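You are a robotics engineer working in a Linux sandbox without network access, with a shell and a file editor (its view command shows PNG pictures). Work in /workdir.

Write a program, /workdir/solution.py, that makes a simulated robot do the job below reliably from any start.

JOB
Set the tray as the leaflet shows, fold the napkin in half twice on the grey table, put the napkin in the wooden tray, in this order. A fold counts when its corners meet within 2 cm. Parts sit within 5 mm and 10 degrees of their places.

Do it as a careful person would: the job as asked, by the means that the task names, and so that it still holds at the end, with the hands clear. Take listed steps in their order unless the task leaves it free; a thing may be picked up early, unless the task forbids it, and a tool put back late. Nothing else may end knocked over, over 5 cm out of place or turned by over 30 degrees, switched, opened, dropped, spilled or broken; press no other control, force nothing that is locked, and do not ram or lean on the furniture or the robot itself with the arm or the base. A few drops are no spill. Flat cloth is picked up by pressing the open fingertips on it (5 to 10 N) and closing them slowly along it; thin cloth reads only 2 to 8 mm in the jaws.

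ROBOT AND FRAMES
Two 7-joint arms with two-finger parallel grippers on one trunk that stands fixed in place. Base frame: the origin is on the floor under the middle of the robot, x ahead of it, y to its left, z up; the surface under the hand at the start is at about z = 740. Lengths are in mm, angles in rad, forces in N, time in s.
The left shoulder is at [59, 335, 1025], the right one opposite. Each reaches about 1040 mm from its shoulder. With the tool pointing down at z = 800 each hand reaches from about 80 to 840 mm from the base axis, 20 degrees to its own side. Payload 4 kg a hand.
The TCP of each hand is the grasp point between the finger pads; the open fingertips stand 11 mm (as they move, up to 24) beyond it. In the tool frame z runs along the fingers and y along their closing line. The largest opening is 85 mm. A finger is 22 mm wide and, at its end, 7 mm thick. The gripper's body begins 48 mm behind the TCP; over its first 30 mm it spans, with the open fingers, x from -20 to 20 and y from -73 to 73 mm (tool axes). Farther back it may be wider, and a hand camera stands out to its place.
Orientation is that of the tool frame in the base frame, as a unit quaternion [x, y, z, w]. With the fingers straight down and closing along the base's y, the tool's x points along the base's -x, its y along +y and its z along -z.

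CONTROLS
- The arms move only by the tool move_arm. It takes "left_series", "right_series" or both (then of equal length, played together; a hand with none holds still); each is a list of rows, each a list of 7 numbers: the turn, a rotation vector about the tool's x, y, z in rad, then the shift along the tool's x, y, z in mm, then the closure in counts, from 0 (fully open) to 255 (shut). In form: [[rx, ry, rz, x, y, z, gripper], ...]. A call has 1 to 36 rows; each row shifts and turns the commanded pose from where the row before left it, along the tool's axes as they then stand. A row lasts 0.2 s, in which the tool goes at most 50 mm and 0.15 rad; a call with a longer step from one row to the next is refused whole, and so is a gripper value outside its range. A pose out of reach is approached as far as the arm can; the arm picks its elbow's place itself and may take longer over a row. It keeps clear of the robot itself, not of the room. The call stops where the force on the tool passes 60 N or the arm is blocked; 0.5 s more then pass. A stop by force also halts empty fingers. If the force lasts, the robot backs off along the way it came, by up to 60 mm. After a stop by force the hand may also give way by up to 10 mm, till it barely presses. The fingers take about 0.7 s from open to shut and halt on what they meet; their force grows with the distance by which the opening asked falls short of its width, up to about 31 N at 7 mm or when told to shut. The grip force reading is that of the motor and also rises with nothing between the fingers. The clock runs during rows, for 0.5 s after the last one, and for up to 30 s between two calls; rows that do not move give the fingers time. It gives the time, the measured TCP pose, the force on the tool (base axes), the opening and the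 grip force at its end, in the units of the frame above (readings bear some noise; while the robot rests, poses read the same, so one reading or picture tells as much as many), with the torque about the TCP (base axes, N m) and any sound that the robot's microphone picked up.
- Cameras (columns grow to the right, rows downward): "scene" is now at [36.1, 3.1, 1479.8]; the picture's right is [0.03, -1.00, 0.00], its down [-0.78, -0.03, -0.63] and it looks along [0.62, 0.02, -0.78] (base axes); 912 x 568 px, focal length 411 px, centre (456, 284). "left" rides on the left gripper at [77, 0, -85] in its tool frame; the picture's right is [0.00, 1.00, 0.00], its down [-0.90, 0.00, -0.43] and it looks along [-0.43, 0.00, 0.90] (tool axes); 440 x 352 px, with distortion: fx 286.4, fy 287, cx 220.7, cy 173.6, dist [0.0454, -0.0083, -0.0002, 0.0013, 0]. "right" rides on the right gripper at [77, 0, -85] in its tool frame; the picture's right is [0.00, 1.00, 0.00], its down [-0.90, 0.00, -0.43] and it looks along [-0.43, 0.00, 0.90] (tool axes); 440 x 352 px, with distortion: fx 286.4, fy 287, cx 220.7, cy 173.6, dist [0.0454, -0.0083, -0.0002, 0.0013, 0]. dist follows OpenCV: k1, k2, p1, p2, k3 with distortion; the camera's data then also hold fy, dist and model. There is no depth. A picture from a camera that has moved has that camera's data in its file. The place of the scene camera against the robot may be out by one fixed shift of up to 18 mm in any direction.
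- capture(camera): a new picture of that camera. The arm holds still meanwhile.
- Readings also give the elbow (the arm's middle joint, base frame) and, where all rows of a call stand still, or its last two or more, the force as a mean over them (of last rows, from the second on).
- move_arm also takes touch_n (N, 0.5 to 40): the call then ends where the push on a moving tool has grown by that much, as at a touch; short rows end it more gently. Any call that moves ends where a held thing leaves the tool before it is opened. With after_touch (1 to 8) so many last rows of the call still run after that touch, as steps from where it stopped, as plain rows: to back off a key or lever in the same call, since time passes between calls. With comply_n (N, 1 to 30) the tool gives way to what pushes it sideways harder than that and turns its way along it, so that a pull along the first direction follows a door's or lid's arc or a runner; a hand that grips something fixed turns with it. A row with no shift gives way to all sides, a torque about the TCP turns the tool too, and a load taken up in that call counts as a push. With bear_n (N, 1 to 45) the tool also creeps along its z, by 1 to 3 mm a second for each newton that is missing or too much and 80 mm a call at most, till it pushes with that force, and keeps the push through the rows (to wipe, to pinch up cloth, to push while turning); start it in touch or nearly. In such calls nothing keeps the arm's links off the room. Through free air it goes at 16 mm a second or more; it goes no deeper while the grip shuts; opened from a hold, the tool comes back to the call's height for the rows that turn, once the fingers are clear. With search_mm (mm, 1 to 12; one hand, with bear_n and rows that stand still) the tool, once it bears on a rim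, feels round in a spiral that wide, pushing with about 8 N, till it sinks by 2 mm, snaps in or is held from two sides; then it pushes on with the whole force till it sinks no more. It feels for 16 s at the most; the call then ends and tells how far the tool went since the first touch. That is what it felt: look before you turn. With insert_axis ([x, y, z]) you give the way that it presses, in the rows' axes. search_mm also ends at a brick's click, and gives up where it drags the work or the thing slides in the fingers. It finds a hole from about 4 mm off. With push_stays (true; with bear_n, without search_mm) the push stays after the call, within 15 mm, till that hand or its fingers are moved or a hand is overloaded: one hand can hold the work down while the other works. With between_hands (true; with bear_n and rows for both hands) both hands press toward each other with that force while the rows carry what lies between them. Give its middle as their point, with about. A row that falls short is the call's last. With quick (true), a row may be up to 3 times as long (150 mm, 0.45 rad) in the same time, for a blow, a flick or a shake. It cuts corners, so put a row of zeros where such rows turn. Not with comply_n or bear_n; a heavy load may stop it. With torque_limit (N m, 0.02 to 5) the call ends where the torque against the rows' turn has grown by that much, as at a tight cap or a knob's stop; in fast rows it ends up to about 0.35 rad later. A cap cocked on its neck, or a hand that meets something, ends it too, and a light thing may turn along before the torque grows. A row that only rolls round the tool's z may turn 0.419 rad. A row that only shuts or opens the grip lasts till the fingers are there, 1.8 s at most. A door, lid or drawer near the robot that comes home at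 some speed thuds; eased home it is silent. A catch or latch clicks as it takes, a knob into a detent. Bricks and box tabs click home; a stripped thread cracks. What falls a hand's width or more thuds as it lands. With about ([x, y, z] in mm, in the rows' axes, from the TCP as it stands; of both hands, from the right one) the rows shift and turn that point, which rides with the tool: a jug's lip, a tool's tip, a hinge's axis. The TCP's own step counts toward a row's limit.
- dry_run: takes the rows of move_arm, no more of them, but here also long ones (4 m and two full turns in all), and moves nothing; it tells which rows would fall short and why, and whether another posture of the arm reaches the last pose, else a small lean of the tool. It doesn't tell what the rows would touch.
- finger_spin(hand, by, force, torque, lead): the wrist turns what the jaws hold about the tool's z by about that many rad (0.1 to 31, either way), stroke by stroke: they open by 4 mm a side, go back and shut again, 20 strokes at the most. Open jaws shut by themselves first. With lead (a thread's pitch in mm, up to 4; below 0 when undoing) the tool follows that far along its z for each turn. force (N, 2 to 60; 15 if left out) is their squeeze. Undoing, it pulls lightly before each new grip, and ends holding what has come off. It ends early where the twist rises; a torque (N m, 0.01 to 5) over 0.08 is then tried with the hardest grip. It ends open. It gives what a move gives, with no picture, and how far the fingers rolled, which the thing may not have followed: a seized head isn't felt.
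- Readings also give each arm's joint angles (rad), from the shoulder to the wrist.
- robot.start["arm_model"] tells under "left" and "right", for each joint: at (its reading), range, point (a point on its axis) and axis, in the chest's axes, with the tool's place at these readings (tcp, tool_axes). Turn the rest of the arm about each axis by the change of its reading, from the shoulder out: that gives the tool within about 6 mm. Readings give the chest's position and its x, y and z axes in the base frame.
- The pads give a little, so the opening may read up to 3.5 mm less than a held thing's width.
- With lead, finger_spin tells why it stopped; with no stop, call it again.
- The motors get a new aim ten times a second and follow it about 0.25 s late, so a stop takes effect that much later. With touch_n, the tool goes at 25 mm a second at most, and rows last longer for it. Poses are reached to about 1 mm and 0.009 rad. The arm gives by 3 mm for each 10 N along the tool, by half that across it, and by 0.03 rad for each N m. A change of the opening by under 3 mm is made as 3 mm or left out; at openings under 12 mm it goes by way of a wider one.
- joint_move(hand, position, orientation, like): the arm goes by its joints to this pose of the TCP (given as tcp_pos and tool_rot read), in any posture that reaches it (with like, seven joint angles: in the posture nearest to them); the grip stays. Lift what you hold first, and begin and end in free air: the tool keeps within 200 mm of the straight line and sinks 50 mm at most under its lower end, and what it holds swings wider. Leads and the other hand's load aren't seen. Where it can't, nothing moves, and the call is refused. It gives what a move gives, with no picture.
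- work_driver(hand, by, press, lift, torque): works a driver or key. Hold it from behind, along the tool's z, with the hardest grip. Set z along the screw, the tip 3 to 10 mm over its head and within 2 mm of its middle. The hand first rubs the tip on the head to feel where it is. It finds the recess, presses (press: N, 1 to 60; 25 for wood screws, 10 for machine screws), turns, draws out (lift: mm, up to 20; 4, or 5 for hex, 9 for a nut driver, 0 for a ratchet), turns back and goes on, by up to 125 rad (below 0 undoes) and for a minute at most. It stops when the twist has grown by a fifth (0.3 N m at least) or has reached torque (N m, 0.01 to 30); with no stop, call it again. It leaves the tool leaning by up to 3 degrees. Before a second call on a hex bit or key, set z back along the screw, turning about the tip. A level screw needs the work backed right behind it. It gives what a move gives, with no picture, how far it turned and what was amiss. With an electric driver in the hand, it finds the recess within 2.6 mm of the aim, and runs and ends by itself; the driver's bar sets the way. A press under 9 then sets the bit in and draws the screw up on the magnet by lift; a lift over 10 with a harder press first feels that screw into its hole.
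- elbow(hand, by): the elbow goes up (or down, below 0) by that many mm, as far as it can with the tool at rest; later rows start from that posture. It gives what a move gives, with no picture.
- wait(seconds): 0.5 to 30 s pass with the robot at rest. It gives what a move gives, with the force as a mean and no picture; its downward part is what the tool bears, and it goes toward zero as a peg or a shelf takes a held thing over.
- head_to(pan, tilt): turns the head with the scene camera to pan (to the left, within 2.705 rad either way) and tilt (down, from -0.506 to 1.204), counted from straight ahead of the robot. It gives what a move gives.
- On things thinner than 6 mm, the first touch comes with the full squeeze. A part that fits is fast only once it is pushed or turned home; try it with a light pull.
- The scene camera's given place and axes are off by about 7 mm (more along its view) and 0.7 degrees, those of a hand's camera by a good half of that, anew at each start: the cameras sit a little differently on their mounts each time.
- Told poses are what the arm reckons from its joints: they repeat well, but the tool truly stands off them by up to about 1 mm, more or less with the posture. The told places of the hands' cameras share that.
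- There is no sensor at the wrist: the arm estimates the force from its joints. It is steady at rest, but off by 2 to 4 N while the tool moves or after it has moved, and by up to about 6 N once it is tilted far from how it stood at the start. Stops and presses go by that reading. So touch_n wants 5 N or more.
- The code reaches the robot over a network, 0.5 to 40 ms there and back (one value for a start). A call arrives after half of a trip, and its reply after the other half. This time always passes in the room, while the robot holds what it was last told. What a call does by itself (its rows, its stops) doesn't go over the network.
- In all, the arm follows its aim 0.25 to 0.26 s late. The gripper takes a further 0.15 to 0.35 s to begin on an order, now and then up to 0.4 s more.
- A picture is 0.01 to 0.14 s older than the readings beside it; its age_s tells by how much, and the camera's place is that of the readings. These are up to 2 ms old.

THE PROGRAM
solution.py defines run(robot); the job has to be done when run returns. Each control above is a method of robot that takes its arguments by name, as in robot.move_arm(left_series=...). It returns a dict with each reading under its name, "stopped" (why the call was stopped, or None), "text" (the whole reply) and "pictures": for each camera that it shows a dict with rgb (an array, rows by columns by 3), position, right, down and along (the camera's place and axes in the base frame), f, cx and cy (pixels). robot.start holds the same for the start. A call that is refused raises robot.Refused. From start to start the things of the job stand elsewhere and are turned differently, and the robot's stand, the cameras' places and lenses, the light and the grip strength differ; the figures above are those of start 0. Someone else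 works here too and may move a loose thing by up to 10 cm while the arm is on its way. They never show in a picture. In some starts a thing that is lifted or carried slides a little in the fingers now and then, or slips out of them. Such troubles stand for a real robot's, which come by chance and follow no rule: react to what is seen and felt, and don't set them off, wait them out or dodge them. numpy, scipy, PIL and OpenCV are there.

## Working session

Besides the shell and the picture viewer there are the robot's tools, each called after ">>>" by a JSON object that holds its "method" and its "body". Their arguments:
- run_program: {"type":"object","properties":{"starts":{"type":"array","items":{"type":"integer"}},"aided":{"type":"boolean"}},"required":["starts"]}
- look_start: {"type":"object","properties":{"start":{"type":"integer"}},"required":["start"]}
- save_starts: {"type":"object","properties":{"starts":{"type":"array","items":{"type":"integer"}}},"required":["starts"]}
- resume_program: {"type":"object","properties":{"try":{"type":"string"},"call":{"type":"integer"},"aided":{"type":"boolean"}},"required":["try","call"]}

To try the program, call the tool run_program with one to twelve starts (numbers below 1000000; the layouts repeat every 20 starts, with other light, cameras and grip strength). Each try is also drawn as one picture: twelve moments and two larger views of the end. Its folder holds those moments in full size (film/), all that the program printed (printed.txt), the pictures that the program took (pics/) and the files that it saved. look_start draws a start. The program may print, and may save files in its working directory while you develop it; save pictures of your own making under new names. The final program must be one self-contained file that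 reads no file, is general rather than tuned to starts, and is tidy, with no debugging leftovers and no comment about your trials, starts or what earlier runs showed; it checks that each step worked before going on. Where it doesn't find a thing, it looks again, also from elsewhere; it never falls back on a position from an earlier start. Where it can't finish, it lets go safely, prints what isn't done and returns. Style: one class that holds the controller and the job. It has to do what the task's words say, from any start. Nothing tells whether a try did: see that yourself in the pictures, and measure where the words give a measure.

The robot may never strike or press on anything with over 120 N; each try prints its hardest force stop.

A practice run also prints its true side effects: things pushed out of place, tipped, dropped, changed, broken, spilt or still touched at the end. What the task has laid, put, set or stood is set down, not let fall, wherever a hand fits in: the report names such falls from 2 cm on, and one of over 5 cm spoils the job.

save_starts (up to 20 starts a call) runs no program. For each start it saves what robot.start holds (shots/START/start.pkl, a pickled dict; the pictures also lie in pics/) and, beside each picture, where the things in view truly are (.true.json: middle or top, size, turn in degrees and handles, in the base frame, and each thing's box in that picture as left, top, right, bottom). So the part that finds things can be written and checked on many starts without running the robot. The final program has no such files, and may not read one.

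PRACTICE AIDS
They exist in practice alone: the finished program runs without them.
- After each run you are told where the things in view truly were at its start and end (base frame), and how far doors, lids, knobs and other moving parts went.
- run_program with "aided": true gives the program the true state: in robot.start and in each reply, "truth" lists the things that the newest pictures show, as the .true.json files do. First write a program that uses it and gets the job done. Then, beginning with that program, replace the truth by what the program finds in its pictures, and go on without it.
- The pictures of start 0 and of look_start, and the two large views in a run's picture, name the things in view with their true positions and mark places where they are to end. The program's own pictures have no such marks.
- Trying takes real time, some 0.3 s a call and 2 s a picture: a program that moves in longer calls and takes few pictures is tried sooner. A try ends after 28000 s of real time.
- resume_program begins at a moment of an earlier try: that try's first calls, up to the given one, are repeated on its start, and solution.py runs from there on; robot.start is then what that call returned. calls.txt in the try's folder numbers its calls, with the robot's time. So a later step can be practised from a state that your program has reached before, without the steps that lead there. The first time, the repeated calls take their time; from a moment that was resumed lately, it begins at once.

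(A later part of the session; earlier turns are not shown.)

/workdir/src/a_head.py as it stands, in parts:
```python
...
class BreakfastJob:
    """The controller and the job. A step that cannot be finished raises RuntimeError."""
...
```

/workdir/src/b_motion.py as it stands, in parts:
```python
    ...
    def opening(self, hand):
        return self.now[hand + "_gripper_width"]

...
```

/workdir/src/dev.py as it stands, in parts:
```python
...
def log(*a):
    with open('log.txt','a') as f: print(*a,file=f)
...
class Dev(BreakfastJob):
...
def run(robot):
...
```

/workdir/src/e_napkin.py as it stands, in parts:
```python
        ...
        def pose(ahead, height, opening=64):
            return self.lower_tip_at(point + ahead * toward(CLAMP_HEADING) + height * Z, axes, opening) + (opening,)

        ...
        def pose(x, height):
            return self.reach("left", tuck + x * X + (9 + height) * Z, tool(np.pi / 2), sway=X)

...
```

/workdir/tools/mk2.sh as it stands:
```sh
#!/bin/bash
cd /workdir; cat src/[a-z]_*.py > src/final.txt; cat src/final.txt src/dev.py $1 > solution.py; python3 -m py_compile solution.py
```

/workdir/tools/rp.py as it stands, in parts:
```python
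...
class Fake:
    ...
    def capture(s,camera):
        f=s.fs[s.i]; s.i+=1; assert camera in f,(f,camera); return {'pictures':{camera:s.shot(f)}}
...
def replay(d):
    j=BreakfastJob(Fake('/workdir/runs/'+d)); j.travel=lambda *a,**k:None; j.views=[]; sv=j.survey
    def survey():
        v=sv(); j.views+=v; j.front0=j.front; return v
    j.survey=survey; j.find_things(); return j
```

View /workdir/view/a.png

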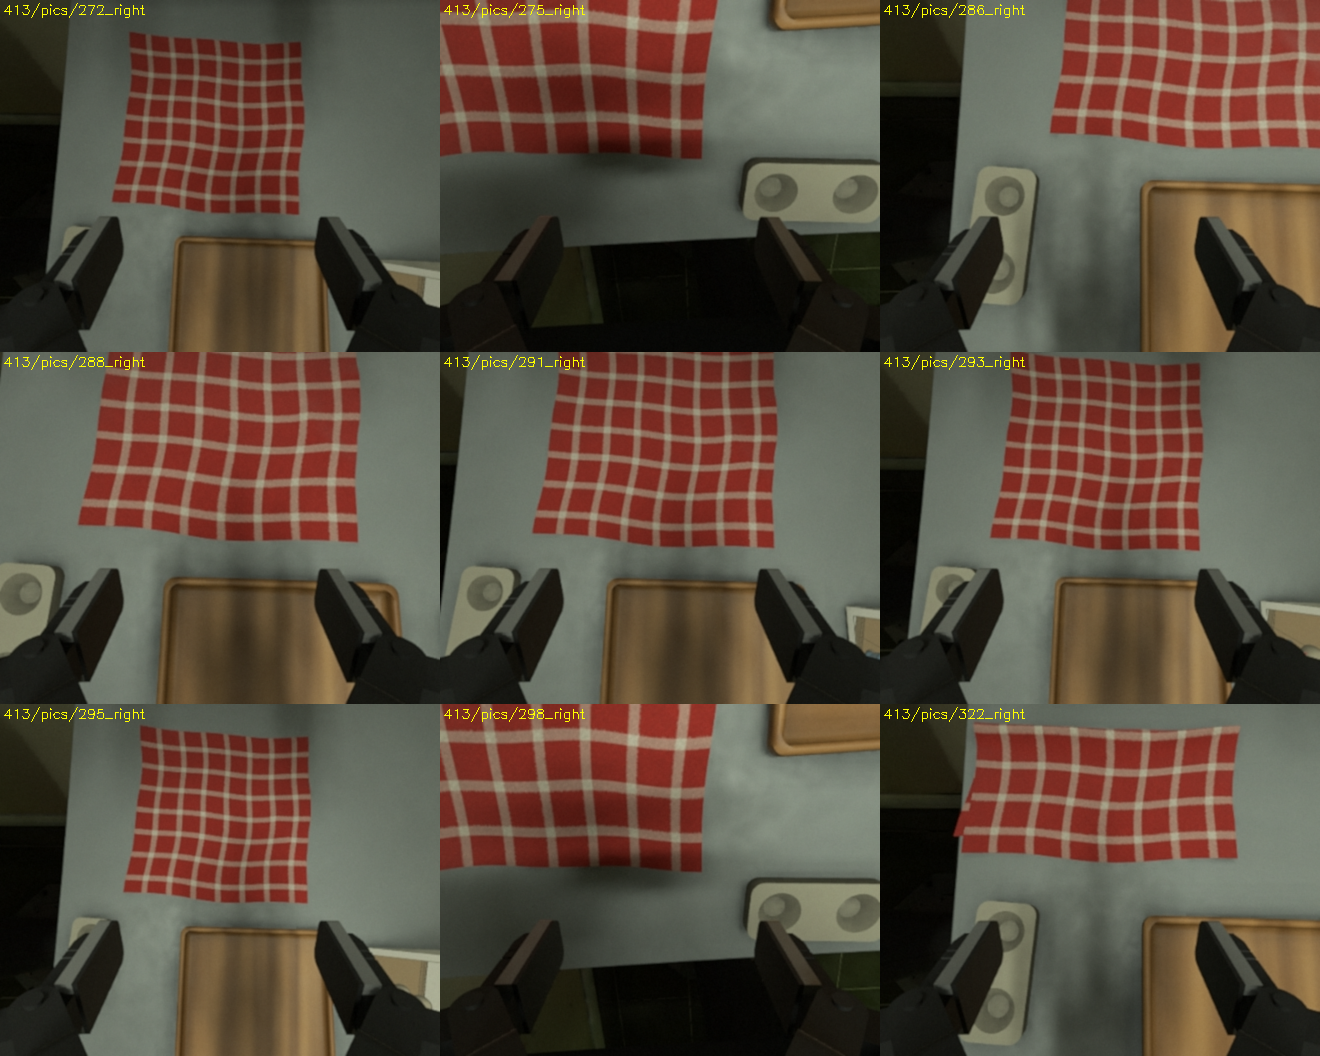

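```bash
cd /workdir && cat src/a_head.py src/b_motion.py src/z_tail.py src/dev.py
```

```text
"""Set the breakfast tray, fold the napkin in half twice and lay it in the tray.

Lengths are in mm, angles in rad, forces in N; places are in the robot's base frame.
"""
from operator import itemgetter
from types import SimpleNamespace as Record

import cv2
import numpy as np
from scipy.ndimage import map_coordinates
from scipy.optimize import least_squares
from scipy.spatial.transform import Rotation

X, Y, Z = np.eye(3)
TABLE = 740.0

# The robot.
HANDS = ("left", "right")
SHOULDER = {"left": np.array([59, 335, 1025.0]), "right": np.array([59, -335, 1025.0])}
UPPER_ARM, FOREARM, HAND = 420.8, 314.3, 309.0
NEAREST, FARTHEST = 265.0, 712.0  # usable distances from shoulder to wrist
CAMERA_AT, CAMERA_AXIS = np.array([77, 0, -85.0]), np.array([-0.43, 0, 0.903])
OPEN = 85.0


def unit(v):
    return np.asarray(v, float) / np.linalg.norm(v)


def flat(v):
    return np.array([v[0], v[1], 0.0])


def left_of(v):
    return np.array([-v[1], v[0], 0.0])


def heading(v):
    return np.arctan2(v[1], v[0])


def toward(angle):
    return np.array([np.cos(angle), np.sin(angle), 0.0])


def wrap(angle):
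    return (angle + np.pi) % (2 * np.pi) - np.pi


def apart(a, b):
    """Level distance between points."""
    return np.linalg.norm(np.asarray(a)[..., :2] - np.asarray(b)[..., :2], axis=-1)


def grid(*axes):
    return np.stack(np.meshgrid(*axes, indexing="ij"), -1).reshape(-1, len(axes)).astype(float)


def tool(yaw, lean=0.0, side=0.0):
    """Tool axes: fingers down, camera toward yaw, leaning away from the camera and sideways."""
    c, s = np.cos(yaw), np.sin(yaw)
    return np.array([[c, s, 0], [s, -c, 0], [0, 0, -1]]) @ Rotation.from_rotvec([side, lean, 0]).as_matrix()


def tool_angles(axes):
    """Yaw, lean and side of these tool axes."""
    up = axes.T @ -Z
    axis = np.cross(up, Z)
    tilt = axis * np.arctan2(np.linalg.norm(axis), up[2]) / max(np.linalg.norm(axis), 1e-9)
    upright = axes @ Rotation.from_rotvec(-tilt).as_matrix()
    return np.array([heading(upright[:, 0]), tilt[1], tilt[0]])


def tilted(axes, lean):
    """The axes with the wrist leant along a level vector, by its length."""
    return Rotation.from_rotvec(np.cross(Z, flat(lean))).as_matrix() @ axes


def pointing(direction, lean):
    """Tool axes with the fingers leaning out toward a direction, one of them above the other."""
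    return tilted(tool(direction + np.pi / 2), -lean * toward(direction))


def fingertip(opening):
    """How far the fingertips stand beyond the TCP."""
    return np.sqrt(56.8 ** 2 - (37 - (OPEN - opening) / 2) ** 2) - 32


def ring(x, y, rx, ry, height, count=20):
    """Points of an ellipse, each as x, y, height and the angle of its outward normal."""
    a = np.arange(count) * 2 * np.pi / count
    normal = np.arctan2(rx * np.sin(a), ry * np.cos(a))
    return np.c_[x + rx * np.cos(a), y + ry * np.sin(a), np.full(count, height), normal]


def circles(*sizes):
    return np.vstack([np.zeros((0, 4))] + [ring(0, 0, r, r, height) for r, height in sizes])


def box(x, y, length, width, height, step=7, corner=3):
    """Points of a rectangle without its rounded corners, in the form that ring gives."""
    def spread(size):
        return np.linspace(corner - size / 2, size / 2 - corner, max(2, round(size / step)))
    points = []
    for s in (-1, 1):
        points += [(x + t, y + s * width / 2, height, s * np.pi / 2) for t in spread(length)]
        points += [(x + s * length / 2, y + t, height, (1 - s) * np.pi / 2) for t in spread(width)]
    return np.array(points)


# The tray, in its own frame: x toward the insert, y toward the row of pots.
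POT_PLACES = {"mustard pot": (150, 78.5), "pepper pot": (100, 78.5), "salt pot": (50, 78.5)}
CUP_PLACES = ((62, 2.3), (62, -71.8))
SPOON_PLACES = ((118, -32.8), (158, -32.8))
COMPARTMENT, INSERT_EDGE = (-80, 0), 21
SIDINGS = grid([-145, -15], [-48, 48])  # places in the compartment for a part that is in the way
TRAY_FLOOR, RECESS_FLOOR, INSERT_TOP, TRAY_RIM = 8.0, 12.0, 16.0, 22.0
LID_SEAT, EGG_SEAT, HOLDER_SEAT = 27.0, 16.0, 4.0  # heights above the foot of what bears them
RECESSES = np.vstack([ring(*at, 18, 18, INSERT_TOP, 24) for at in POT_PLACES.values()]
                     + [ring(*at, 24.5, 24.5, INSERT_TOP, 24) for at in CUP_PLACES]
                     + [box(*at, 27, 114, INSERT_TOP, corner=9) for at in SPOON_PLACES])


def shape_of(hue, rims, height, discs, body=None, seam=None, spots=None, width=0.0, pivot=13.0, offset=0.0):
    """How a kind of thing looks and how it is gripped; heights count from its foot."""
    return Record(
        hue=hue, height=height,
        rims=rims,  # edges that show when it is upright
        discs=discs,  # x and radius of the discs that stand for it as an obstacle
        body=body,  # radius and height along the profile of a round thing
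        seam=seam,  # those of a line round it that tells its ends apart
        spots=spots,  # points of any other thing that have its hue
        width=width,  # between the fingers
        pivot=pivot,  # height of the grip, which a tilt is taken to be about
        offset=offset,  # of the grip along its x
        sinking=pivot - width / 2)  # how much lower the pivot is when the thing lies on its side


BOWL, HANDLE = 37.0, -20.5  # their middles along a spoon
SHAPES = {
    "cup": shape_of("blue", circles((20.4, 35.5), (11, 15)), 36, [(0, 24)], width=48, pivot=28,
                    body=[(23, 35.5), (21, 0)]),
    "mustard": shape_of("red", circles((17.4, 33.5), (14.1, 33.5)), 34, [(0, 17.5)], width=35, pivot=25,
                        body=[(17, 34), (13, 0)]),
    "egg": shape_of("grey", circles(), 56, [(0, 21.5)], width=43, pivot=30,
                    body=[(2.5, 55.5), (7.5, 53.7), (12.1, 50.3), (16.1, 45.4), (19.2, 39.3), (21.1, 32.5),
                          (21.7, 25.3), (20.9, 18.9), (18.9, 13), (15.7, 7.8), (11.6, 3.7), (6.8, 0.9)]),
    "shaker": shape_of("grey", circles((11.1, 56)), 57, [(0, 15)], width=30, pivot=36,
                       body=[(10.8, 57.3), (14.3, 53.5), (15.2, 47), (13.4, 0)], seam=[(15, 44.3)]),
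    "lid": shape_of("red", np.vstack([ring(0, 0, 17.3, 17.3, 8, 32), ring(0, 0, 7, 7, 21, 8)]), 28, [(0, 17.5)],
                    width=14, pivot=21, spots=circles((12, 10))),
    "spoon": shape_of("yellow", np.vstack([ring(BOWL, 0, 15.5, 11, 6), box(HANDLE, 0, 64, 12, 14)]), 16,
                      [(-45, 8), (-30, 8), (-15, 8), (3, 8), (BOWL, 14)], width=12, offset=-8,
                      spots=box(HANDLE, 0, 54, 4, 16)),
    "bowl": shape_of("grey", ring(BOWL, 0, 15.5, 11, 6), 8, [], spots=ring(BOWL, 0, 8, 5, 5, 8)),
    "holder": shape_of("grey", box(0, 0, 132, 60, 18, corner=10), 18, [(x, 33) for x in (-42, -14, 14, 42)],
                       spots=box(0, 0, 120, 50, 18, 30)),
    "tray": shape_of("wood", np.vstack([RECESSES[::3], box(0, 0, 380, 230, TRAY_RIM - 3, 20, 20)]), TRAY_RIM, [],
                     spots=box(0, 0, 320, 170, INSERT_TOP, 60, 20)),
}
PART_COUNTS = {"cup": 2, "mustard": 1, "lid": 1, "spoon": 2, "egg": 2, "shaker": 2}
GOOD_MATCH = {"cup": 0.3, "mustard": 0.4, "lid": 0.42, "spoon": 0.4, "bowl": 0.35, "egg": 0.35, "shaker": 0.3}
GOOD_LYING_MATCH = 0.43
STILL_THERE = 0.25  # least match of a part that has been set
LEAST_TILT = 0.12  # an egg that leans less counts as upright

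# The napkin.
NAPKIN = 303.0  # length of a side
PINCH, PRESS = 45.0, 8.0  # opening and force for pinching up a tuck
OVERHANG = 26.0  # how far corners stand over the table's edge to be clamped
CLAMP_DEPTH = 28.0  # how far the fingertips pass them
CLAMP_HEADING, CLAMP_LEAN = np.pi / 2 - 0.2, 0.9


class BreakfastJob:
    """The controller and the job. A step that cannot be finished raises RuntimeError."""

    def __init__(self, robot):
        self.robot = robot
        self.now = robot.start
        self.asked = dict.fromkeys(HANDS, OPEN)  # the opening last asked of each gripper
        self.mount = {camera: np.zeros(6) for camera in HANDS + ("scene",)}  # camera corrections
        self.grey = {}  # the table's colour in each camera
        self.front = None  # x of the table's front edge
        self.tray = None
        self.holder = None
        self.parts = []
        self.napkin = None
        self.lane = None  # y from which on the table is free for the napkin

    # ------------------------------------------------------------------ motion

    def pose(self, hand):
        return (np.array(self.now[hand + "_tcp_pos"], float),
                Rotation.from_quat(self.now[hand + "_tool_rot"]).as_matrix())

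    def opening(self, hand):
        return self.now[hand + "_gripper_width"]

    def waypoints(self, hand, way):
        """States (position, tool angles, opening) from the present one along the way.

        A waypoint is (position, axes, opening, least number of rows); what is None or left
        out stays. The yaw keeps within half a turn of the arm's direction, as the wrist does.
        """
        last = [*self.pose(hand), self.asked[hand]]
        states = []
        for point in [()] + list(way):
            for i, value in enumerate(point[:3]):
                if value is not None:
                    last[i] = value
            angles, arm = tool_angles(last[1]), heading(last[0] - SHOULDER[hand])
            angles[0] = arm + wrap(angles[0] - arm)
            states.append(np.r_[last[0], angles, last[2]])
        return states

    def move(self, ways, step=25.0, turn=0.12, **options):
        """Moves each hand along its way, in step with the other. Tells why it stopped, if so."""
        states = {hand: self.waypoints(hand, way) for hand, way in ways.items()}
        rows = {hand: [] for hand in ways}
        for i, points in enumerate(zip(*ways.values())):
            changes = np.array([path[i + 1] - path[i] for path in states.values()])
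            count = int(np.ceil(max(np.linalg.norm(changes[:, :3], axis=1).max() / step,
                                    np.linalg.norm(changes[:, 3:6], axis=1).max() / turn,
                                    *[point[3] if len(point) > 3 else 1 for point in points])))
            for hand, path in states.items():
                between = np.linspace(path[i], path[i + 1], count + 1)
                for a, b in zip(between, between[1:]):
                    axes = tool(*a[3:6])
                    spin = Rotation.from_matrix(axes.T @ tool(*b[3:6])).as_rotvec()
                    closure = np.clip(3 * (OPEN - b[6]), 0, 255)
                    rows[hand].append(np.r_[spin, axes.T @ (b[:3] - a[:3]), closure].tolist())
        for hand, path in states.items():
            self.asked[hand] = path[-1][6]
        for i in range(0, len(next(iter(rows.values()))), 36):
            series = {hand + "_series": its[i:i + 36] for hand, its in rows.items()}
            self.now = self.robot.move_arm(**series, **options)
            if self.now["stopped"]:
                return self.now["stopped"]
        return None

    def go(self, hand, *way, **options):
        return self.move({hand: way}, **options)

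    def grip(self, hand, opening):
        self.go(hand, (None, None, opening))

    @staticmethod
    def stretch(hand, position, axes):
        return np.linalg.norm(position - HAND * axes[:, 2] - SHOULDER[hand])

    @staticmethod
    def posture(hand, position, axes, most_twist=np.pi):
        """Joint angles near this pose with the elbow straight above the arm's line.

        The wrist bends the other way where the forearm would twist by more than most_twist.
        """
        wrist = position - HAND * axes[:, 2] - SHOULDER[hand]
        span = np.clip(np.linalg.norm(wrist), NEAREST - 20, UPPER_ARM + FOREARM - 2)
        arm, mirror = heading(wrist), 1 if hand == "right" else -1
        lift = (np.arctan2(np.hypot(*wrist[:2]), wrist[2])
                - np.arccos((UPPER_ARM ** 2 + span ** 2 - FOREARM ** 2) / (2 * UPPER_ARM * span)))
        bend = np.arccos((span ** 2 - UPPER_ARM ** 2 - FOREARM ** 2) / (2 * UPPER_ARM * FOREARM))
        rest = Rotation.from_euler("ZY", [arm, lift + bend]).inv() * Rotation.from_matrix(axes)
        twist, pitch, roll = rest.as_euler("ZYZ")
        if abs(twist) > most_twist:
            twist, pitch, roll = wrap(twist + np.pi), -pitch, roll + np.pi
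        return np.array([mirror * arm, lift, 0, bend, -mirror * twist, pitch, mirror * wrap(np.pi - roll)])

    def travel(self, hand, position, axes, most_twist=2.2):
        """Takes a hand to a pose through the free air above everything on the table."""
        safe = TABLE + 155
        here = self.pose(hand)[0]
        if here[2] < safe - 5:
            self.go(hand, (flat(here) + safe * Z,), step=35)
        above = flat(position) + max(position[2], safe) * Z
        try:
            self.now = self.robot.joint_move(hand=hand, position=above.tolist(),
                                             orientation=Rotation.from_matrix(axes).as_quat().tolist(),
                                             like=self.posture(hand, above, axes, most_twist).tolist())
            stopped = self.now["stopped"]
        except self.robot.Refused:
            stopped = self.go(hand, (above, axes), step=40)
        if not stopped and position[2] < safe:
            stopped = self.go(hand, (position, axes), step=35)
        if stopped:
            raise RuntimeError(f"the {hand} arm was stopped on its way: {stopped}")

    def park(self, hand):
        """Stretches the arm out high at its own side, clear of the other and of the head's view."""
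        self.travel(hand, np.array([740, SHOULDER[hand][1], 1140]), tool(0, 0.95))

    def viewpoint(self, hand, target, distance, yaw=0.0, lean=0.3):
        """A pose in reach with the camera aimed at the target; yaw counts from the arm's direction."""
        outward = unit(flat(target - SHOULDER[hand]))
        for extra in sorted(np.arange(-0.8, 0.9, 0.04), key=abs):
            axes = tilted(tool(heading(outward) + yaw, lean), -extra * outward)
            position = target - axes @ (CAMERA_AXIS * distance + CAMERA_AT)
            if NEAREST + 35 < self.stretch(hand, position, axes) < FARTHEST - 10:
                break
        return position, axes


    # ------------------------------------------------------------------ the job

    def withdraw(self):
        """Sets down whatever the hands still hold and takes them away."""
        holding = [hand for hand in HANDS if self.asked[hand] == 0]
        if holding:
            self.move({hand: [(flat(self.pose(hand)[0]) + (TABLE + 30) * Z,)] for hand in holding}, touch_n=8)
            self.move({hand: [(None, None, min(self.opening(hand) + 18, OPEN))] for hand in holding})
            self.lift_off(*holding)
        for hand in reversed(HANDS):
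            self.park(hand)

    def run(self):
        steps = {"finding the things": self.find_things, "setting the tray": self.set_tray,
                 "folding the napkin": self.fold_napkin, "putting the napkin in the tray": self.stow_napkin}
        try:
            for name, step in list(steps.items()):
                step()
                del steps[name]
        except (RuntimeError, self.robot.Refused) as trouble:
            print(f"Not done: {', '.join(steps)} ({trouble}).")
        try:
            self.withdraw()
        except (RuntimeError, self.robot.Refused) as trouble:
            print(f"The hands could not be taken away ({trouble}).")


def run(robot):
    BreakfastJob(robot).run()


# ======== dev harness ========
import os, time, pickle, traceback
START=int(os.getcwd().split('start')[-1].split('_')[0]) if 'start' in os.getcwd() else 0
def log(*a):
    with open('log.txt','a') as f: print(*a,file=f)
KN={'egg cup':'cup','boiled egg':'egg','egg spoon':'spoon','salt pot':'shaker','pepper pot':'shaker','mustard pot':'mustard','mustard lid':'lid','breakfast tray':'tray','pulp holder':'holder'}
class Spy:
    def __init__(s,r): s.r=r; s.start=r.start; s.Refused=r.Refused; s.n=0; s.k=0; s.truth=r.start.get('truth') or []; s.job=None; s.inhand=None; s.known={}; s.ey=0; s.ns=0; s.quiet=0
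    def things(s,kind): return [t for t in s.truth if KN.get(t['name'])==kind]
    def near(s,kind,at):
        T=s.things(kind); return min(T,key=lambda t:apart(t['centre'],at)) if T else None
    def __getattr__(s,name):
        def f(**kw):
            try: r=getattr(s.r,name)(**kw)
            except s.r.Refused as e: log('  refused',name,str(e)[:100]); raise
            s.n+=1; s.truth=r.get('truth') or s.truth
            if 'left_elbow' in r:
                s.ey=max(s.ey,r['left_elbow'][1])
                if (r['left_elbow'][1]>365 or name=='elbow') and name!='capture': log('EY',s.n,name[:5],*[np.round(r[k]).astype(int).tolist() for k in('left_elbow','left_tcp_pos','right_tcp_pos')],np.round(r['left_joint angles'],1).tolist())
            if name=='capture':
                c=kw['camera']; tag='p%03d'%s.k; s.k+=1; pic=r['pictures'][c]
                pickle.dump(dict(pic=pic,camera=c,truth=r.get('truth'),mount=s.job.mount[c].copy(),grey=s.job.grey.get(c),gap=s.job.asked.get(c),call=s.n),open(tag+'.pkl','wb')); cv2.imwrite(tag+'.png',pic['rgb'][:,:,::-1])
            if r.get('stopped') and not (s.quiet and 'left the tool' in r['stopped']): log('  [%d] stopped:'%s.n,r['stopped'][11:70],np.round(r['right_tcp_pos']),'w',r['right_gripper_width'],'F',r['right_force'])
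            if name=='move_arm' and 'out of reach' in r['text']: s.short(r)
            if 'right_tcp_pos' in r and s.truth: s.watch(r)
            return r
        return f
    def short(s,r):
        s.ns+=1
        if s.ns<4: log('  [%d] SHORT'%s.n,[l[:5]+l[l.rfind('(row'):][:75] for l in r['text'].split('\n') if 'reach' in l])
    def watch(s,r):
        h=s.job.held; p=np.array(r['right_tcp_pos']); R=Rotation.from_quat(r['right_tool_rot']).as_matrix()
        if h is None: s.inhand=None
        else:
            t=s.near(h.kind,p)
            if t:
                v=np.r_[(np.array(t['centre'])-p)@R,t['tilt']]
                if s.inhand is not None and abs(v-s.inhand).max()>2.5: log('  [%d] SLIDE'%s.n,h.kind,s.inhand.round(),'->',v.round(),'at',t['centre'],'w',r['right_gripper_width'])
                s.inhand=v
        for name in KN:
            T=[np.array(t['centre']) for t in s.truth if t['name']==name]; old=s.known.get(name,[])
            if len(T)<len(old): continue
            for c in T:
                if len(T)==len(old) and min(np.linalg.norm(c-o) for o in old)>2.5 and not (h is not None and KN[name]==h.kind): log('  [%d] MOVED'%s.n,name,[o.tolist() for o in old],'->',c,'tcp',p.round())
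            s.known[name]=T
class Dev(BreakfastJob):
    held=None
    def err(s,f):
        if not hasattr(f,'at'): return 'none'
        t=s.robot.near(f.kind,f.at)
        if t is None: return '%s s%.2f'%(f.kind,f.score)
        e=(f.at+(SHAPES[f.kind].height/2-SHAPES[f.kind].pivot)*np.sin(f.tilt)*toward(f.yaw))[:2]-t['centre'][:2]; o='%s s%.2f e(%.1f,%.1f)'%(t['name'].replace('egg ','').replace(' pot',''),f.score,*e)
        if t['tilt']>4 or f.tilt: o+=' T%d/%d y%d z%.1f'%(np.degrees(f.tilt),t['tilt'],np.degrees(wrap(f.yaw)),f.at[2]+SHAPES[f.kind].pivot+(SHAPES[f.kind].height/2-SHAPES[f.kind].pivot)*np.cos(f.tilt)-t['centre'][2])
        if f.kind in('spoon','tray'): o+=' %.1fd'%np.degrees(wrap(f.yaw-np.radians(t['yaw']+90*(f.kind=='spoon'))))
        return o
    def spot_tray(s): super().spot_tray(); log('spot',s.err(s.tray),'front',s.front)
    def close_in_on_tray(s,*a): super().close_in_on_tray(*a); log('close',s.err(s.tray))
    def fit_tray(s,*a,**k):
        n=super().fit_tray(*a,**k); log('  fit n',n,s.err(s.tray),*([s.mount['right'][:3].round(1),np.degrees(s.mount['right'][3:]).round(2)] if k else [])); return n
    def body_light(s,v,p):
        x=super().body_light(v,p); log('light',s.err(p),round(x,2)); return x
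    def find_parts(s):
        try: super().find_parts()
        finally: log('parts',*[s.err(p)+';' for p in s.parts+[s.holder] if p],'front',s.front)
    def sight(s,*a):
        f=super().sight(*a); log('  sight p%d'%(s.robot.k-1),s.err(f)); return f
    def seek(s,p,g): log('  SEEK',p.kind); super().seek(p,g)
    def search_fallen(s,*a): f=super().search_fallen(*a); log('  fallen p%d'%(s.robot.k-1),s.err(f)); return f
    def best_match(s,v,kind,poses,steps):
        f=super().best_match(v,kind,poses,steps)
        if steps[4]: log('  egg p%d'%(s.robot.k-1),s.err(f))
        return f
    def take(s,part,axes):
        s.part=part; h=super().take(part,axes)
        if h is None: log('  MISS w',s.opening('right'))
        else: s.held=part
        return h
    def plan_grasp(s,*a):
        r=super().plan_grasp(*a); log('  plan',*([tool_angles(r[0])[:2].round(2),tool_angles(r[1])[:2].round(2)] if r else ['NONE'])); return r
    def release(s,w):
        t=s.robot.near(s.part.kind,s.pose('right')[0]); log('  release',t and (t['foot_top_z'],t['tilt']),'w',s.opening('right'),'Fz',s.now['right_force'][2]); s.held=None; super().release(w)
    def set_part(s,part,name,place):
        log('[%d]'%s.robot.n,name); super().set_part(part,name,place); t=s.robot.near(part.kind,part.at); T=s.robot.things('tray')
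        if t: log('SET',name,'off',(np.array(t['centre'][:2])-place()[0][:2]).round(1),'z',t['foot_top_z'],'tilt',t['tilt'])
    def missing(s,st):
        S=[]; o=s.search
        def se(*a): f=o(*a); S.append('%s %.2f'%(a[1],f.score)); return f
        s.search=se; r=super().missing(st); del s.search; log('CHECK p%d'%(s.robot.k-2),*S,[x[1] for x in r]); return r
    def nap(s):
        n=[t for t in s.robot.truth if t['name']=='napkin']
        return np.array(n[0]['own_corners'],float) if n else None
    def napinfo(s,n=None):
        K=s.nap()
        if K is None: return ''
        D=np.linalg.norm(K[:,None]-K,axis=2); P=np.sort(D[np.triu_indices(4,1)]); o=' M%d'%P[-1] if P[-1]<100 else ' m%d,%d'%(P[0],P[1]) if P[0]<100 else ''
        if P[-1]<100: o+=' AB%d,%d'%tuple(((K[0]+K[1]-K[2]-K[3])/2)[:2].round())
        if n is not None and globals().get('CORNERS'):
            for c in n.corners:
                near=K[apart(K,c)<45]
                if len(near): o+=' (%d,%d)'%tuple((near.mean(0)-c)[:2].round())
        return o
    def see_napkin(s,*a):
        k=s.robot.k; n=super().see_napkin(*a); log('N p%d%s f%s'%(s.robot.k-1,'+'*(s.robot.k-k-1),s.folds(n)),(n.middle[:2]-[s.front,0]).round().astype(int),'%.2f'%n.yaw,np.r_[n.lengths,n.widths].round().astype(int),s.napinfo(n)); return n
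    def pinch(s,p):
        r=super().pinch(p); log('N pinch',r,*[s.opening(h) for h in p]); return r
    def lies_as_seen(s,n):
        r=super().lies_as_seen(n)
        if not r: log('N NOT as seen')
        return r
    def clamp(s,y):
        r=super().clamp(y); s.robot.capture(camera='right'); K=s.nap(); o=''
        if K is not None: I=(K-s.tips('right'))@s.pose('right')[1]; o=I[np.linalg.norm(I,axis=1)<80][:,[0,2]].round().astype(int).ravel()
        log('N clamp',r,s.opening('right'),o); return r
    def smooth_tuck(s):
        super().smooth_tuck()
    def look_left(s,t): s.robot.capture(camera='scene'); K=s.nap(); log('N',t,K is not None and (K.mean(0)[:2].round(),s.napinfo()))
    def fold_napkin(s): s.robot.quiet=1; log('[%d] napkin'%s.robot.n,'front',s.front); super().fold_napkin()
    def unclamp(s,*a): log('N unclamp',s.opening('right'),np.round(s.now['right_joint angles'][4:],1)); super().unclamp(*a)
def run(robot):
    t=time.time(); spy=Spy(robot); job=spy.job=Dev(spy)
    try: (globals().get('main') or Dev.run)(job)
    except Exception: log('CRASH',traceback.format_exc())
    spy.watch=lambda r:0; log('real',round(time.time()-t),'clock',job.now['clock'],'calls',spy.n)
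    if globals().get('AWAY',True):
        try:
            robot.head_to(pan=-2.5,tilt=-0.3)
            for h in HANDS: job.park(h); job.go(h,(np.array([640,SHOULDER[h][1],1400]),tool(0,2.5)),step=45,turn=0.14)
        except Exception: pass
```

```bash
cd /workdir && cat tools/rp.py; cat exp/f1.py; cat tools/f1s.py; cat src/c_vision.py | head -120
```

```text
import glob,json,sys,numpy as np
exec(open('/workdir/src/final.txt').read())
class Fake:
    def __init__(s,d):
        s.fs=[f for f in sorted(glob.glob(d+'/pics/*.png')) if not f.split('/')[-1].startswith('000')]; s.i=0; s.start={}; s.d=d
    def shot(s,f):
        p=json.load(open(f[:-3]+'json')); p['rgb']=cv2.imread(f)[:,:,::-1].copy(); return p
    def capture(s,camera):
        f=s.fs[s.i]; s.i+=1; assert camera in f,(f,camera); return {'pictures':{camera:s.shot(f)}}
    def head_to(s,**k): return {}
    def goto(s,n): s.i=[i for i,f in enumerate(s.fs) if '/%03d_'%n in f][0]
def replay(d):
    j=BreakfastJob(Fake('/workdir/runs/'+d)); j.travel=lambda *a,**k:None; j.views=[]; sv=j.survey
    def survey():
        v=sv(); j.views+=v; j.front0=j.front; return v
    j.survey=survey; j.find_things(); return j

def follow(s,stages,step):
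    for st in stages:
        BreakfastJob.follow(s,[st],step)
        if getattr(s,'infirst',0):
            s.robot.capture(camera='right'); K=s.nap()
            log('F',s.robot.n,'p%d'%(s.robot.k-1),*[(s.pose(h)[0]-st[h][0]).round().astype(int).tolist() for h in st],s.tips('right').round().astype(int).tolist(),*[s.opening(h) for h in st],K is not None and K.astype(int).tolist())
def fold_first(s,n):
    s.infirst=1; BreakfastJob.fold_first(s,n); s.infirst=0
Dev.follow=follow; Dev.fold_first=fold_first
import glob,re,sys,numpy as np
exec(open('/workdir/src/final.txt').read())
j=BreakfastJob.__new__(BreakfastJob); R=[]
for r in sys.argv[1:]:
  for d in sorted(glob.glob('/workdir/runs/%s_*'%r)):
    L=open(d+'/log.txt').read().split('\n'); I=[i for i,l in enumerate(L) if re.match(r'N pinch True [\d.]+ [\d.]+',l)]
    if not I: continue
    front=float([l for l in L if 'napkin front' in l][0].split()[-1]); i=I[-1]
    A=[l for l in L[:i] if re.match(r'N p\d',l)][-1]; B=[l for l in L[i:] if re.match(r'N p\d',l)]
    if not B: continue
    a=[float(x) for x in re.findall(r'-?[\d.]+',A.split(' ',3)[3])]; mid=np.array([a[0]+front,a[1],TABLE]); yaw=a[2]; half=(a[3]+a[4])/4-15
    ln=[tool_angles(j.reach(h,mid+s*half*toward(yaw)+10*Z,tool(yaw),PINCH,toward(yaw))[1])[1] for h,s in zip(HANDS,(1,-1))]
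    R.append((abs(ln[1]),'%s lean %.2f %.2f yaw %.2f front %d %s | %s'%(d[14:],*ln,yaw,front,L[i][13:],B[0].split(' ',3)[3])))
R.sort()
for r in R: print(r[1])
    # ------------------------------------------------------------------ seeing

    def picture(self, camera):
        shot = self.robot.capture(camera=camera)["pictures"][camera]
        return Record(camera=camera, rgb=shot["rgb"], position=np.array(shot["position"]),
                      axes=np.array([shot["right"], shot["down"], shot["along"]]).T,
                      focal=(shot["f"], shot.get("fy", shot["f"])), centre=(shot["cx"] - 0.5, shot["cy"] - 0.5),
                      lens=shot.get("dist", np.zeros(5)), gap=self.asked.get(camera))

    def look(self, hand, target, distance, yaw=0.0, lean=0.3):
        self.travel(hand, *self.viewpoint(hand, target, distance, yaw, lean))
        return self.picture(hand)

    def camera_pose(self, pic):
        mount = self.mount[pic.camera]
        return pic.position + pic.axes @ mount[:3], pic.axes @ Rotation.from_rotvec(mount[3:]).as_matrix()

    def project(self, pic, points):
        """Column and row of the points, and whether they are in view and not behind the fingers."""
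        eye, axes = self.camera_pose(pic)
        local = (points - eye) @ axes
        x, y = np.moveaxis(local[..., :2] / np.maximum(local[..., 2:], 1), -1, 0)
        k1, k2, p1, p2, k3 = pic.lens
        r2 = np.minimum(x * x + y * y, 2)
        radial = 1 + r2 * (k1 + r2 * (k2 + r2 * k3))
        col = pic.focal[0] * (x * radial + 2 * p1 * x * y + p2 * (r2 + 2 * x * x)) + pic.centre[0]
        row = pic.focal[1] * (y * radial + 2 * p2 * x * y + p1 * (r2 + 2 * y * y)) + pic.centre[1]
        rows, cols = pic.rgb.shape[:2]
        seen = (col > 2) & (col < cols - 3) & (row > 2) & (row < rows - 3)
        if pic.gap == OPEN:
            seen &= (row < pic.centre[1] + 35) | (abs(col - pic.centre[0]) < 86)
        elif pic.gap is not None:
            seen &= row < pic.centre[1] + 12
        return col, row, seen

    def overhead(self, pic, low, high):
        """The picture as seen from above between two corners on the table, with edges and hues.

        An edge is a complex number with twice the gradient's angle, and a size of about 1
        wherever the picture has a clear line, be it bright or in shadow.
        """
        eye, axes = self.camera_pose(pic)
        scale = max(pic.focal[0] * axes[2, 2] / (TABLE + 20 - eye[2]), 0.6)
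        x, y = np.meshgrid(*[np.arange(low[i], high[i], 1 / scale) for i in (0, 1)], indexing="ij")
        col, row, seen = self.project(pic, np.stack([x, y, np.full_like(x, TABLE)], -1))
        rgb = cv2.remap(pic.rgb, col.astype(np.float32), row.astype(np.float32), cv2.INTER_LINEAR)
        logs = np.log(cv2.GaussianBlur(rgb / np.float32(self.grey.get(pic.camera, 1)), (0, 0), 0.8) + 12)
        slope = np.gradient(logs, axis=0) + 1j * np.gradient(logs, axis=1)
        power = (abs(slope) ** 2).sum(2) + 1e-9
        usual = cv2.GaussianBlur(power, (0, 0), 3) + power / 2 + 0.03 ** 2
        warm, yellow = logs[..., 0] - logs[..., 1], logs[..., 1] - logs[..., 2]
        hues = {"blue": warm + yellow < -0.35,
                "red": (warm > 0.4) & (yellow < 0.75 * warm),
                "cloth": (warm > 0.35) & (yellow < 0.4 * warm),
                "yellow": (yellow > 0.45) & (warm < 0.4),
                "wood": (warm > 0.15) & (warm < 0.6) & (yellow > 0.2),
                "grey": (abs(warm) < 0.25) & (abs(yellow) < 0.4)}
        return Record(rgb=rgb, seen=seen, light=logs.mean(2), warm=warm, yellow=yellow, hues=hues,
                      edge=seen * (slope ** 2).sum(2) / np.sqrt(power * usual),
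                      low=np.array(low[:2]), scale=scale, foot=complex(*eye[:2]), height=eye[2] - TABLE)

    def learn_grey(self, pics, low, high):
        """Takes the colour that prevails on this part of the table as the camera's grey."""
        views = [self.overhead(pic, low, high) for pic in pics]
        pixels = np.vstack([view.rgb[view.seen] for view in views]) + 1.0
        self.grey[pics[0].camera] = np.median(pixels / pixels.mean(1, keepdims=True), axis=0)

    @staticmethod
    def sample(view, layer, at, smooth=False):
        """Values of a layer at table points given as x + iy; zero outside the view."""
        i, j = (at.real - view.low[0]) * view.scale, (at.imag - view.low[1]) * view.scale
        if smooth:
            return map_coordinates(layer, [i, j], order=1)
        i, j = np.rint(i).astype(int), np.rint(j).astype(int)
        rows, cols = layer.shape
        return layer[i.clip(0, rows - 1), j.clip(0, cols - 1)] * ((i >= 0) & (i < rows) & (j >= 0) & (j < cols))

    @staticmethod
    def on_table(view, level, z):
        """Where points at x + iy and height z appear in the view."""
        return view.foot + (level - view.foot) * view.height / (view.height + TABLE - z)

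    def cast(self, view, points, poses):
        """Where the points of an upright thing at these poses appear in the view, and their normals."""
        x, y, z, yaw, _ = poses.T[..., None]
        turn = np.exp(1j * yaw)
        return (self.on_table(view, x + 1j * y + turn * (points[:, 0] + 1j * points[:, 1]), z + points[:, 2]),
                turn * np.exp(1j * points[:, 3]))

    def silhouette(self, view, shape, poses, seam=False):
        """Points round the outline of a round body in the view, or along the near side of its seam.

        Each is the body's farthest point in a direction given as level part and rise.
        """
        x, y, z, yaw, tilt = poses.T[..., None]
        radius, height = np.transpose(shape.seam if seam else shape.body) - [[0], [shape.pivot]]
        middle, z, lean = x + 1j * y, z + shape.pivot, np.sin(tilt) * np.exp(1j * yaw)
        eye_level, eye_rise = view.foot - middle, view.height + TABLE - z
        level = np.exp(1j * np.arange(20) * np.pi / 10)
        rise = -(eye_level / level).real / eye_rise
        if seam:
            share = np.hypot(1, rise) / np.hypot(abs(eye_level), eye_rise)
            level, rise = level + share * eye_level, rise + share * eye_rise
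        along = (lean * level.conj()).real + rise * np.cos(tilt)
        across = np.sqrt(abs(level) ** 2 + rise ** 2 - along ** 2 + 1e-9)
        outer = ((along / across)[..., None] * height + radius).argmax(2)
        out = radius[outer] / across
        up = height[outer] - out * along
        return self.on_table(view, middle + up * lean + out * level, z + up * np.cos(tilt) + out * rise)

    @staticmethod
    def probes(corners, weight):
        """Points on the sides of polygons, and the factors that make an edge along them count positive."""
        sides = np.roll(corners, -1, 1) - corners + 1e-6
        factors = -sides.conj() / sides * abs(sides) / abs(sides).sum(1, keepdims=True) * weight / 2
        return [(corners + share * sides, factors) for share in (0.25, 0.75)]

    def match(self, views, kind, poses, smooth=False):
        """How well a thing of this kind explains the views at each pose: up to about 0.8."""
        shape = SHAPES[kind]
```

```bash
cd /workdir && grep -h "N pinch" runs/0[4-6]*/log.txt | awk '{print $3, NF}' | sort | uniq -c; grep -H "N pinch False" runs/0[3-6]*/log.txt; for d in runs/06[34]_*; do echo -n "$d: "; wc -l < $d/calls.txt; done
```

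```text
    147 True 4
    156 True 5
runs/063_start400: 334
runs/063_start401: 350
runs/063_start402: 429
runs/063_start403: 376
runs/063_start404: 350
runs/063_start405: 320
runs/063_start406: 323
runs/063_start407: 329
runs/063_start408: 330
runs/063_start409: 329
runs/063_start410: 339
runs/063_start411: 337
runs/064_start412: 331
runs/064_start413: 352
runs/064_start414: 329
runs/064_start415: 321
runs/064_start416: 320
runs/064_start417: 350
runs/064_start418: 357
runs/064_start419: 359
runs/064_start421: 342
runs/064_start422: 319
runs/064_start426: 324
runs/064_start441: 355
```

```bash
cd /workdir && cat > tools/st.py <<'EOF'
import sys; exec(open('/workdir/tools/rp.py').read())
j=replay(sys.argv[1])
print('STATE=dict(mount=%r,grey=%r,front=%r,tray=%r,holder=%r)'%({k:v.tolist() for k,v in j.mount.items()},{k:np.asarray(v).tolist() for k,v in j.grey.items()},float(j.front),(j.tray.at.tolist(),float(j.tray.yaw)),(j.holder.at.tolist(),float(j.holder.yaw))))
EOF
python3 tools/st.py 064_start413 > exp/s413.py; cat exp/s413.py; sed -n '226,237p' runs/064_start413/calls.txt
cat > exp/res.py <<'EOF'
def restore(s):
    s.robot.quiet=1
    s.mount={k:np.array(v) for k,v in STATE['mount'].items()}; s.grey={k:np.array(v) for k,v in STATE['grey'].items()}; s.front=STATE['front']
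    s.tray=Record(at=np.array(STATE['tray'][0]),yaw=STATE['tray'][1]); s.holder=Record(kind='holder',at=np.array(STATE['holder'][0]),yaw=STATE['holder'][1],tilt=0)
    s.find_things=s.set_tray=lambda:0
def main(s):
    restore(s); s.run()
AWAY=True
EOF
cat > exp/pt.py <<'EOF'
_mv=BreakfastJob.move
def move(s,ways,*a,**k):
    r=_mv(s,ways,*a,**k)
    if 'bear_n' in k:
        log('B',s.robot.n,r,*[(h,s.pose(h)[0].round(1).tolist(),s.opening(h),s.now[h+'_force']) for h in ways],s.now['text'][:0])
        if len(ways)==2: s.robot.capture(camera='right'); s.robot.capture(camera='left')
    return r
Dev.move=move
EOF
tools/mk2.sh "exp/s413.py exp/res.py exp/f1.py exp/pt.py"
```

```text
STATE=dict(mount={'left': [0.0, 0.0, 0.0, 0.0, 0.0, 0.0], 'right': [0.8893983568729773, 1.8880200708881876, -5.441213842803491, 0.0021095910971154585, -0.0021029387222239833, -7.800864597037732e-05], 'scene': [0.0, 0.0, 0.0, 0.0, 0.0, 0.0]},grey={'scene': [0.9541547277936964, 1.0666666666666667, 0.9789473684210526], 'right': [0.9917355371900826, 1.0583090379008746, 0.9494949494949495]},front=351.5,tray=([659.1440659649124, -136.65188520162607, 740.0], 4.684578375497853),holder=([406.43485010517946, 3.97759124789268, 740.0], 1.48855))
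226 419.6 s move_arm
227 419.6 s capture
228 420.5 s move_arm
229 423.7 s joint_move
230 423.7 s capture
231 430.6 s joint_move
232 430.6 s capture
233 431.6 s joint_move
234 432.8 s head_to
235 432.8 s capture
236 435.3 s joint_move
237 435.3 s capture
```

>>> {"method": "resume_program", "body": {"try": "064_start413", "call": 232, "aided": true}}

```text
start 413: the program ran to its end; ended at 908 s after 252 calls; force stops 0; side effects: none; picture: runs/065_start413/film.png
truly, at the start (base frame, mm): breakfast tray middle [659.0, -137.0, 751.0], turned -92.0 degrees; egg cup middle [403.0, -153.0, 758.0], turned 93.0 degrees; boiled egg middle [409.0, 40.0, 772.0], turned 85.0 degrees; egg cup middle [490.0, -140.0, 758.0], turned 89.0 degrees; boiled egg middle [403.0, -33.0, 772.0], turned 85.0 degrees; egg spoon middle [460.0, -214.0, 748.0], turned -100.0 degrees; egg spoon middle [458.0, -293.0, 748.0], turned -97.0 degrees; salt pot middle [453.0, -369.0, 768.0], turned -73.0 degrees; pepper pot middle [386.0, -405.0, 768.0], turned -19.0 degrees; mustard pot middle [603.0, -385.0, 757.0], turned -42.0 degrees; mustard lid middle [401.0, 203.0, 754.0], turned -108.0 degrees; napkin middle [605.0, 246.0, 740.0], its own corners [[455.0, 410.0, 741.0], [442.0, 108.0, 741.0], [745.0, 89.0, 741.0], [758.0, 391.0, 741.0]], 100% lying open; grey table top [697.0, 34.0, 740.0], turned 90.0 degrees; wooden tray top [661.0, -57.0, 748.0], turned -92.0 degrees; pulp holder middle [406.0, 3.0, 749.0], turned 85.0 degrees
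truly, at the end (base frame, mm): napkin middle [658.0, -49.0, 752.0], its own corners [[590.0, 24.0, 750.0], [589.0, 23.0, 750.0], [594.0, 27.0, 749.0], [596.0, 28.0, 749.0]], 27% lying open
```

```bash
cd /workdir && cut -c1-220 runs/065_start413/log.txt
```

```text
[0] napkin front 351.5
N p1 f0 [250 249] -0.07 [304 303 301 301] 
  [9] SHORT ['right(row 5: the arm would meet the other arm; short by 21.0 mm and 0.0 rad)']
B 10 None ('left', [737.5, 240.7, 795.8], 45.2, [1.0, -0.3, -0.7]) ('right', [464.7, 242.8, 808.4], 44.9, [0.6, 1.4, 0.4]) 
B 13 None ('left', [739.1, 240.5, 765.4], 1.2, [0.3, -1.5, 7.6]) ('right', [468.3, 242.9, 765.8], 0.0, [0.0, -0.4, 8.7]) 
B 16 None ('left', [739.0, 241.0, 762.5], 46.1, [-2.0, -0.8, 7.3]) ('right', [468.9, 243.9, 763.0], 44.9, [0.6, -0.1, 7.2]) 
N pinch False 84.8 85.2
N p13++++ f0 [254 250] -0.06 [303 303 298 296] 
  [36] SHORT ['right(row 5: the arm would meet the other arm; short by 21.0 mm and 0.0 rad)']
B 37 None ('left', [740.4, 242.0, 794.1], 44.9, [-0.9, -0.3, -0.2]) ('right', [468.5, 243.0, 808.4], 44.9, [0.8, 0.7, 0.2]) 
B 40 None ('left', [742.5, 241.5, 765.2], 0.0, [-3.2, -1.1, 7.6]) ('right', [471.9, 243.2, 773.0], 0.0, [0.9, -0.5, -0.6]) 
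B 43 None ('left', [742.7, 241.8, 762.3], 45.2, [-2.7, 0.5, 5.8]) ('right', [474.1, 244.5, 762.8], 44.9, [0.3, -0.1, 6.2]) 
N pinch False 85.2 85.2
N p25++++ f0 [254 251] -0.07 [303 303 296 298] 
  [63] SHORT ['right(row 5: the arm would meet the other arm; short by 21.0 mm and 0.0 rad)']
B 64 None ('left', [740.8, 242.1, 792.8], 45.2, [-2.4, -0.3, -1.7]) ('right', [468.8, 245.2, 808.6], 44.9, [1.6, 0.0, -0.9]) 
B 67 None ('left', [741.7, 241.6, 765.3], 0.0, [-2.7, 0.2, 7.5]) ('right', [473.7, 245.7, 766.3], 0.0, [1.2, -1.5, 5.5]) 
B 70 None ('left', [742.5, 242.2, 762.2], 44.9, [-1.0, -1.0, 6.0]) ('right', [475.4, 247.1, 762.4], 46.4, [0.1, 0.8, 5.5]) 
N pinch False 85.2 85.2
N p37++++ f0 [253 249] -0.05 [303 304 297 298] 
B 91 None ('left', [741.0, 241.9, 791.6], 45.2, [0.1, 1.5, -1.4]) ('right', [468.0, 240.4, 808.4], 44.9, [0.2, 0.3, -0.5]) 
B 94 None ('left', [743.4, 242.4, 765.1], 0.0, [-1.7, 1.5, 7.4]) ('right', [471.7, 240.8, 766.0], 0.0, [0.5, -1.2, 5.6]) 
B 97 None ('left', [742.9, 242.2, 762.1], 45.2, [1.2, -0.9, 6.2]) ('right', [472.7, 241.2, 763.0], 46.1, [0.4, -0.8, 6.0]) 
N pinch False 85.2 84.8
N p49++++ f0 [254 245] -0.03 [303 303 296 298] 
B 118 None ('left', [740.5, 240.0, 792.1], 44.9, [-0.8, -0.5, -2.4]) ('right', [467.5, 233.6, 810.6], 44.9, [2.1, -0.2, -0.2]) 
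B 121 None ('left', [741.9, 239.3, 765.3], 0.0, [-2.3, -0.3, 8.4]) ('right', [469.5, 233.2, 771.1], 0.0, [1.9, -0.1, -0.8]) 
B 124 None ('left', [742.6, 239.8, 762.2], 45.2, [-0.3, -0.4, 6.8]) ('right', [471.2, 235.1, 762.7], 46.1, [0.4, -1.5, 7.0]) 
N pinch False 85.2 84.8
N p61++++ f0 [256 245] -0.04 [303 302 297 299] 
B 145 None ('left', [744.2, 239.9, 763.0], 45.6, [-1.0, 0.2, 7.2]) ('right', [471.9, 250.1, 763.4], 45.2, [-0.3, -0.6, 6.9]) 
B 148 None ('left', [745.5, 240.1, 765.4], 2.0, [-2.2, 0.0, 7.6]) ('right', [472.9, 249.8, 765.9], 2.0, [0.8, -0.9, 8.3]) 
N pinch True 2.0 2.0
F 152 p67 [-3, 0, -9] [-1, -1, -6] [468, 249, 764] 2.0 2.0 [[456, 381, 741], [451, 122, 741], [754, 110, 741], [759, 366, 741]]
F 154 p68 [0, 0, 2] [0, -1, 0] [469, 249, 899] 2.0 2.0 [[454, 257, 761], [463, 249, 765], [753, 238, 765], [757, 238, 768]]
F 156 p69 [0, 0, -1] [0, 1, 0] [370, 96, 894] 2.0 2.0 [[352, 86, 756], [361, 85, 760], [651, 88, 757], [656, 94, 760]]
F 158 p70 [0, 0, -1] [0, 0, 0] [369, 110, 869] 2.0 2.0 [[353, 99, 741], [363, 99, 741], [653, 106, 741], [656, 115, 741]]
F 160 p71 [0, 0, 0] [0, 0, 0] [370, 160, 834] 2.0 2.0 [[354, 100, 741], [363, 101, 742], [658, 102, 742], [657, 113, 741]]
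EY 161 elbow [382, 276, 1290] [646, 160, 858] [368, 160, 858] [0.2, 0.9, -0.2, 1.1, 0.2, 1.2, -0.4]
F 163 p72 [0, 0, 1] [0, 1, 1] [369, 232, 771] 2.0 2.0 [[353, 109, 741], [360, 111, 742], [657, 105, 742], [657, 116, 741]]
F 165 p73 [1, 0, 0] [0, 0, 1] [369, 244, 753] 2.0 2.0 [[352, 116, 741], [359, 117, 742], [657, 109, 742], [656, 120, 741]]
F 167 p74 [0, 1, 0] [0, 0, 0] [369, 254, 748] 2.0 2.0 [[352, 121, 741], [359, 122, 742], [659, 120, 742], [656, 126, 741]]
F 170 p75 [0, 0, 0] [1, 0, 1] [370, 274, 791] 29.9 29.9 [[350, 122, 741], [357, 122, 742], [657, 120, 742], [654, 125, 741]]
F 172 p76 [0, 0, 0] [0, 0, 0] [369, 274, 830] 29.9 29.9 [[350, 122, 741], [357, 122, 742], [657, 120, 742], [654, 125, 741]]
N p77 f1 [157 196] 0.00 [307 306 146 150]  m5,7
B 181 None ('left', [374.8, 256.8, 762.8], 45.6, [-1.7, 1.3, 6.0]) 
B 182 None ('left', [375.9, 256.5, 765.6], 4.4, [0.1, 0.1, 7.9]) 
N pinch True 4.4
N p78 f1 [143 201] 0.05 [310 291 141 151]  m5,6
N p79 f1 [131 205] 0.03 [305 294 144 151]  m6,6
N clamp True 2.0 [  7 -31   3 -29]
N unclamp 2.0 [ 0.5  0.1 -0.4]
N p82 f2 [212 211] -0.03 [145 147 166 153]  M16 AB-11,-3
B 217 None ('left', [549.6, 221.8, 754.8], 80.8, [-2.2, -0.6, 8.3]) 
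B 218 None ('left', [405.2, 228.8, 754.6], 81.3, [0.7, -1.2, 8.4]) 
N p83 f2 [ 41 218] 0.03 [150 154 157 147]  M8 AB0,-6
N clamp True 3.2 [  7 -37   7 -35   9 -31   5 -25]
N unclamp 2.7 [-0.2  0.6  0.6]
N p85 f2 [308 -46] 0.02 [152 151 151 156]  M8 AB-6,-4
real 1062 clock 897.4 calls 247
```

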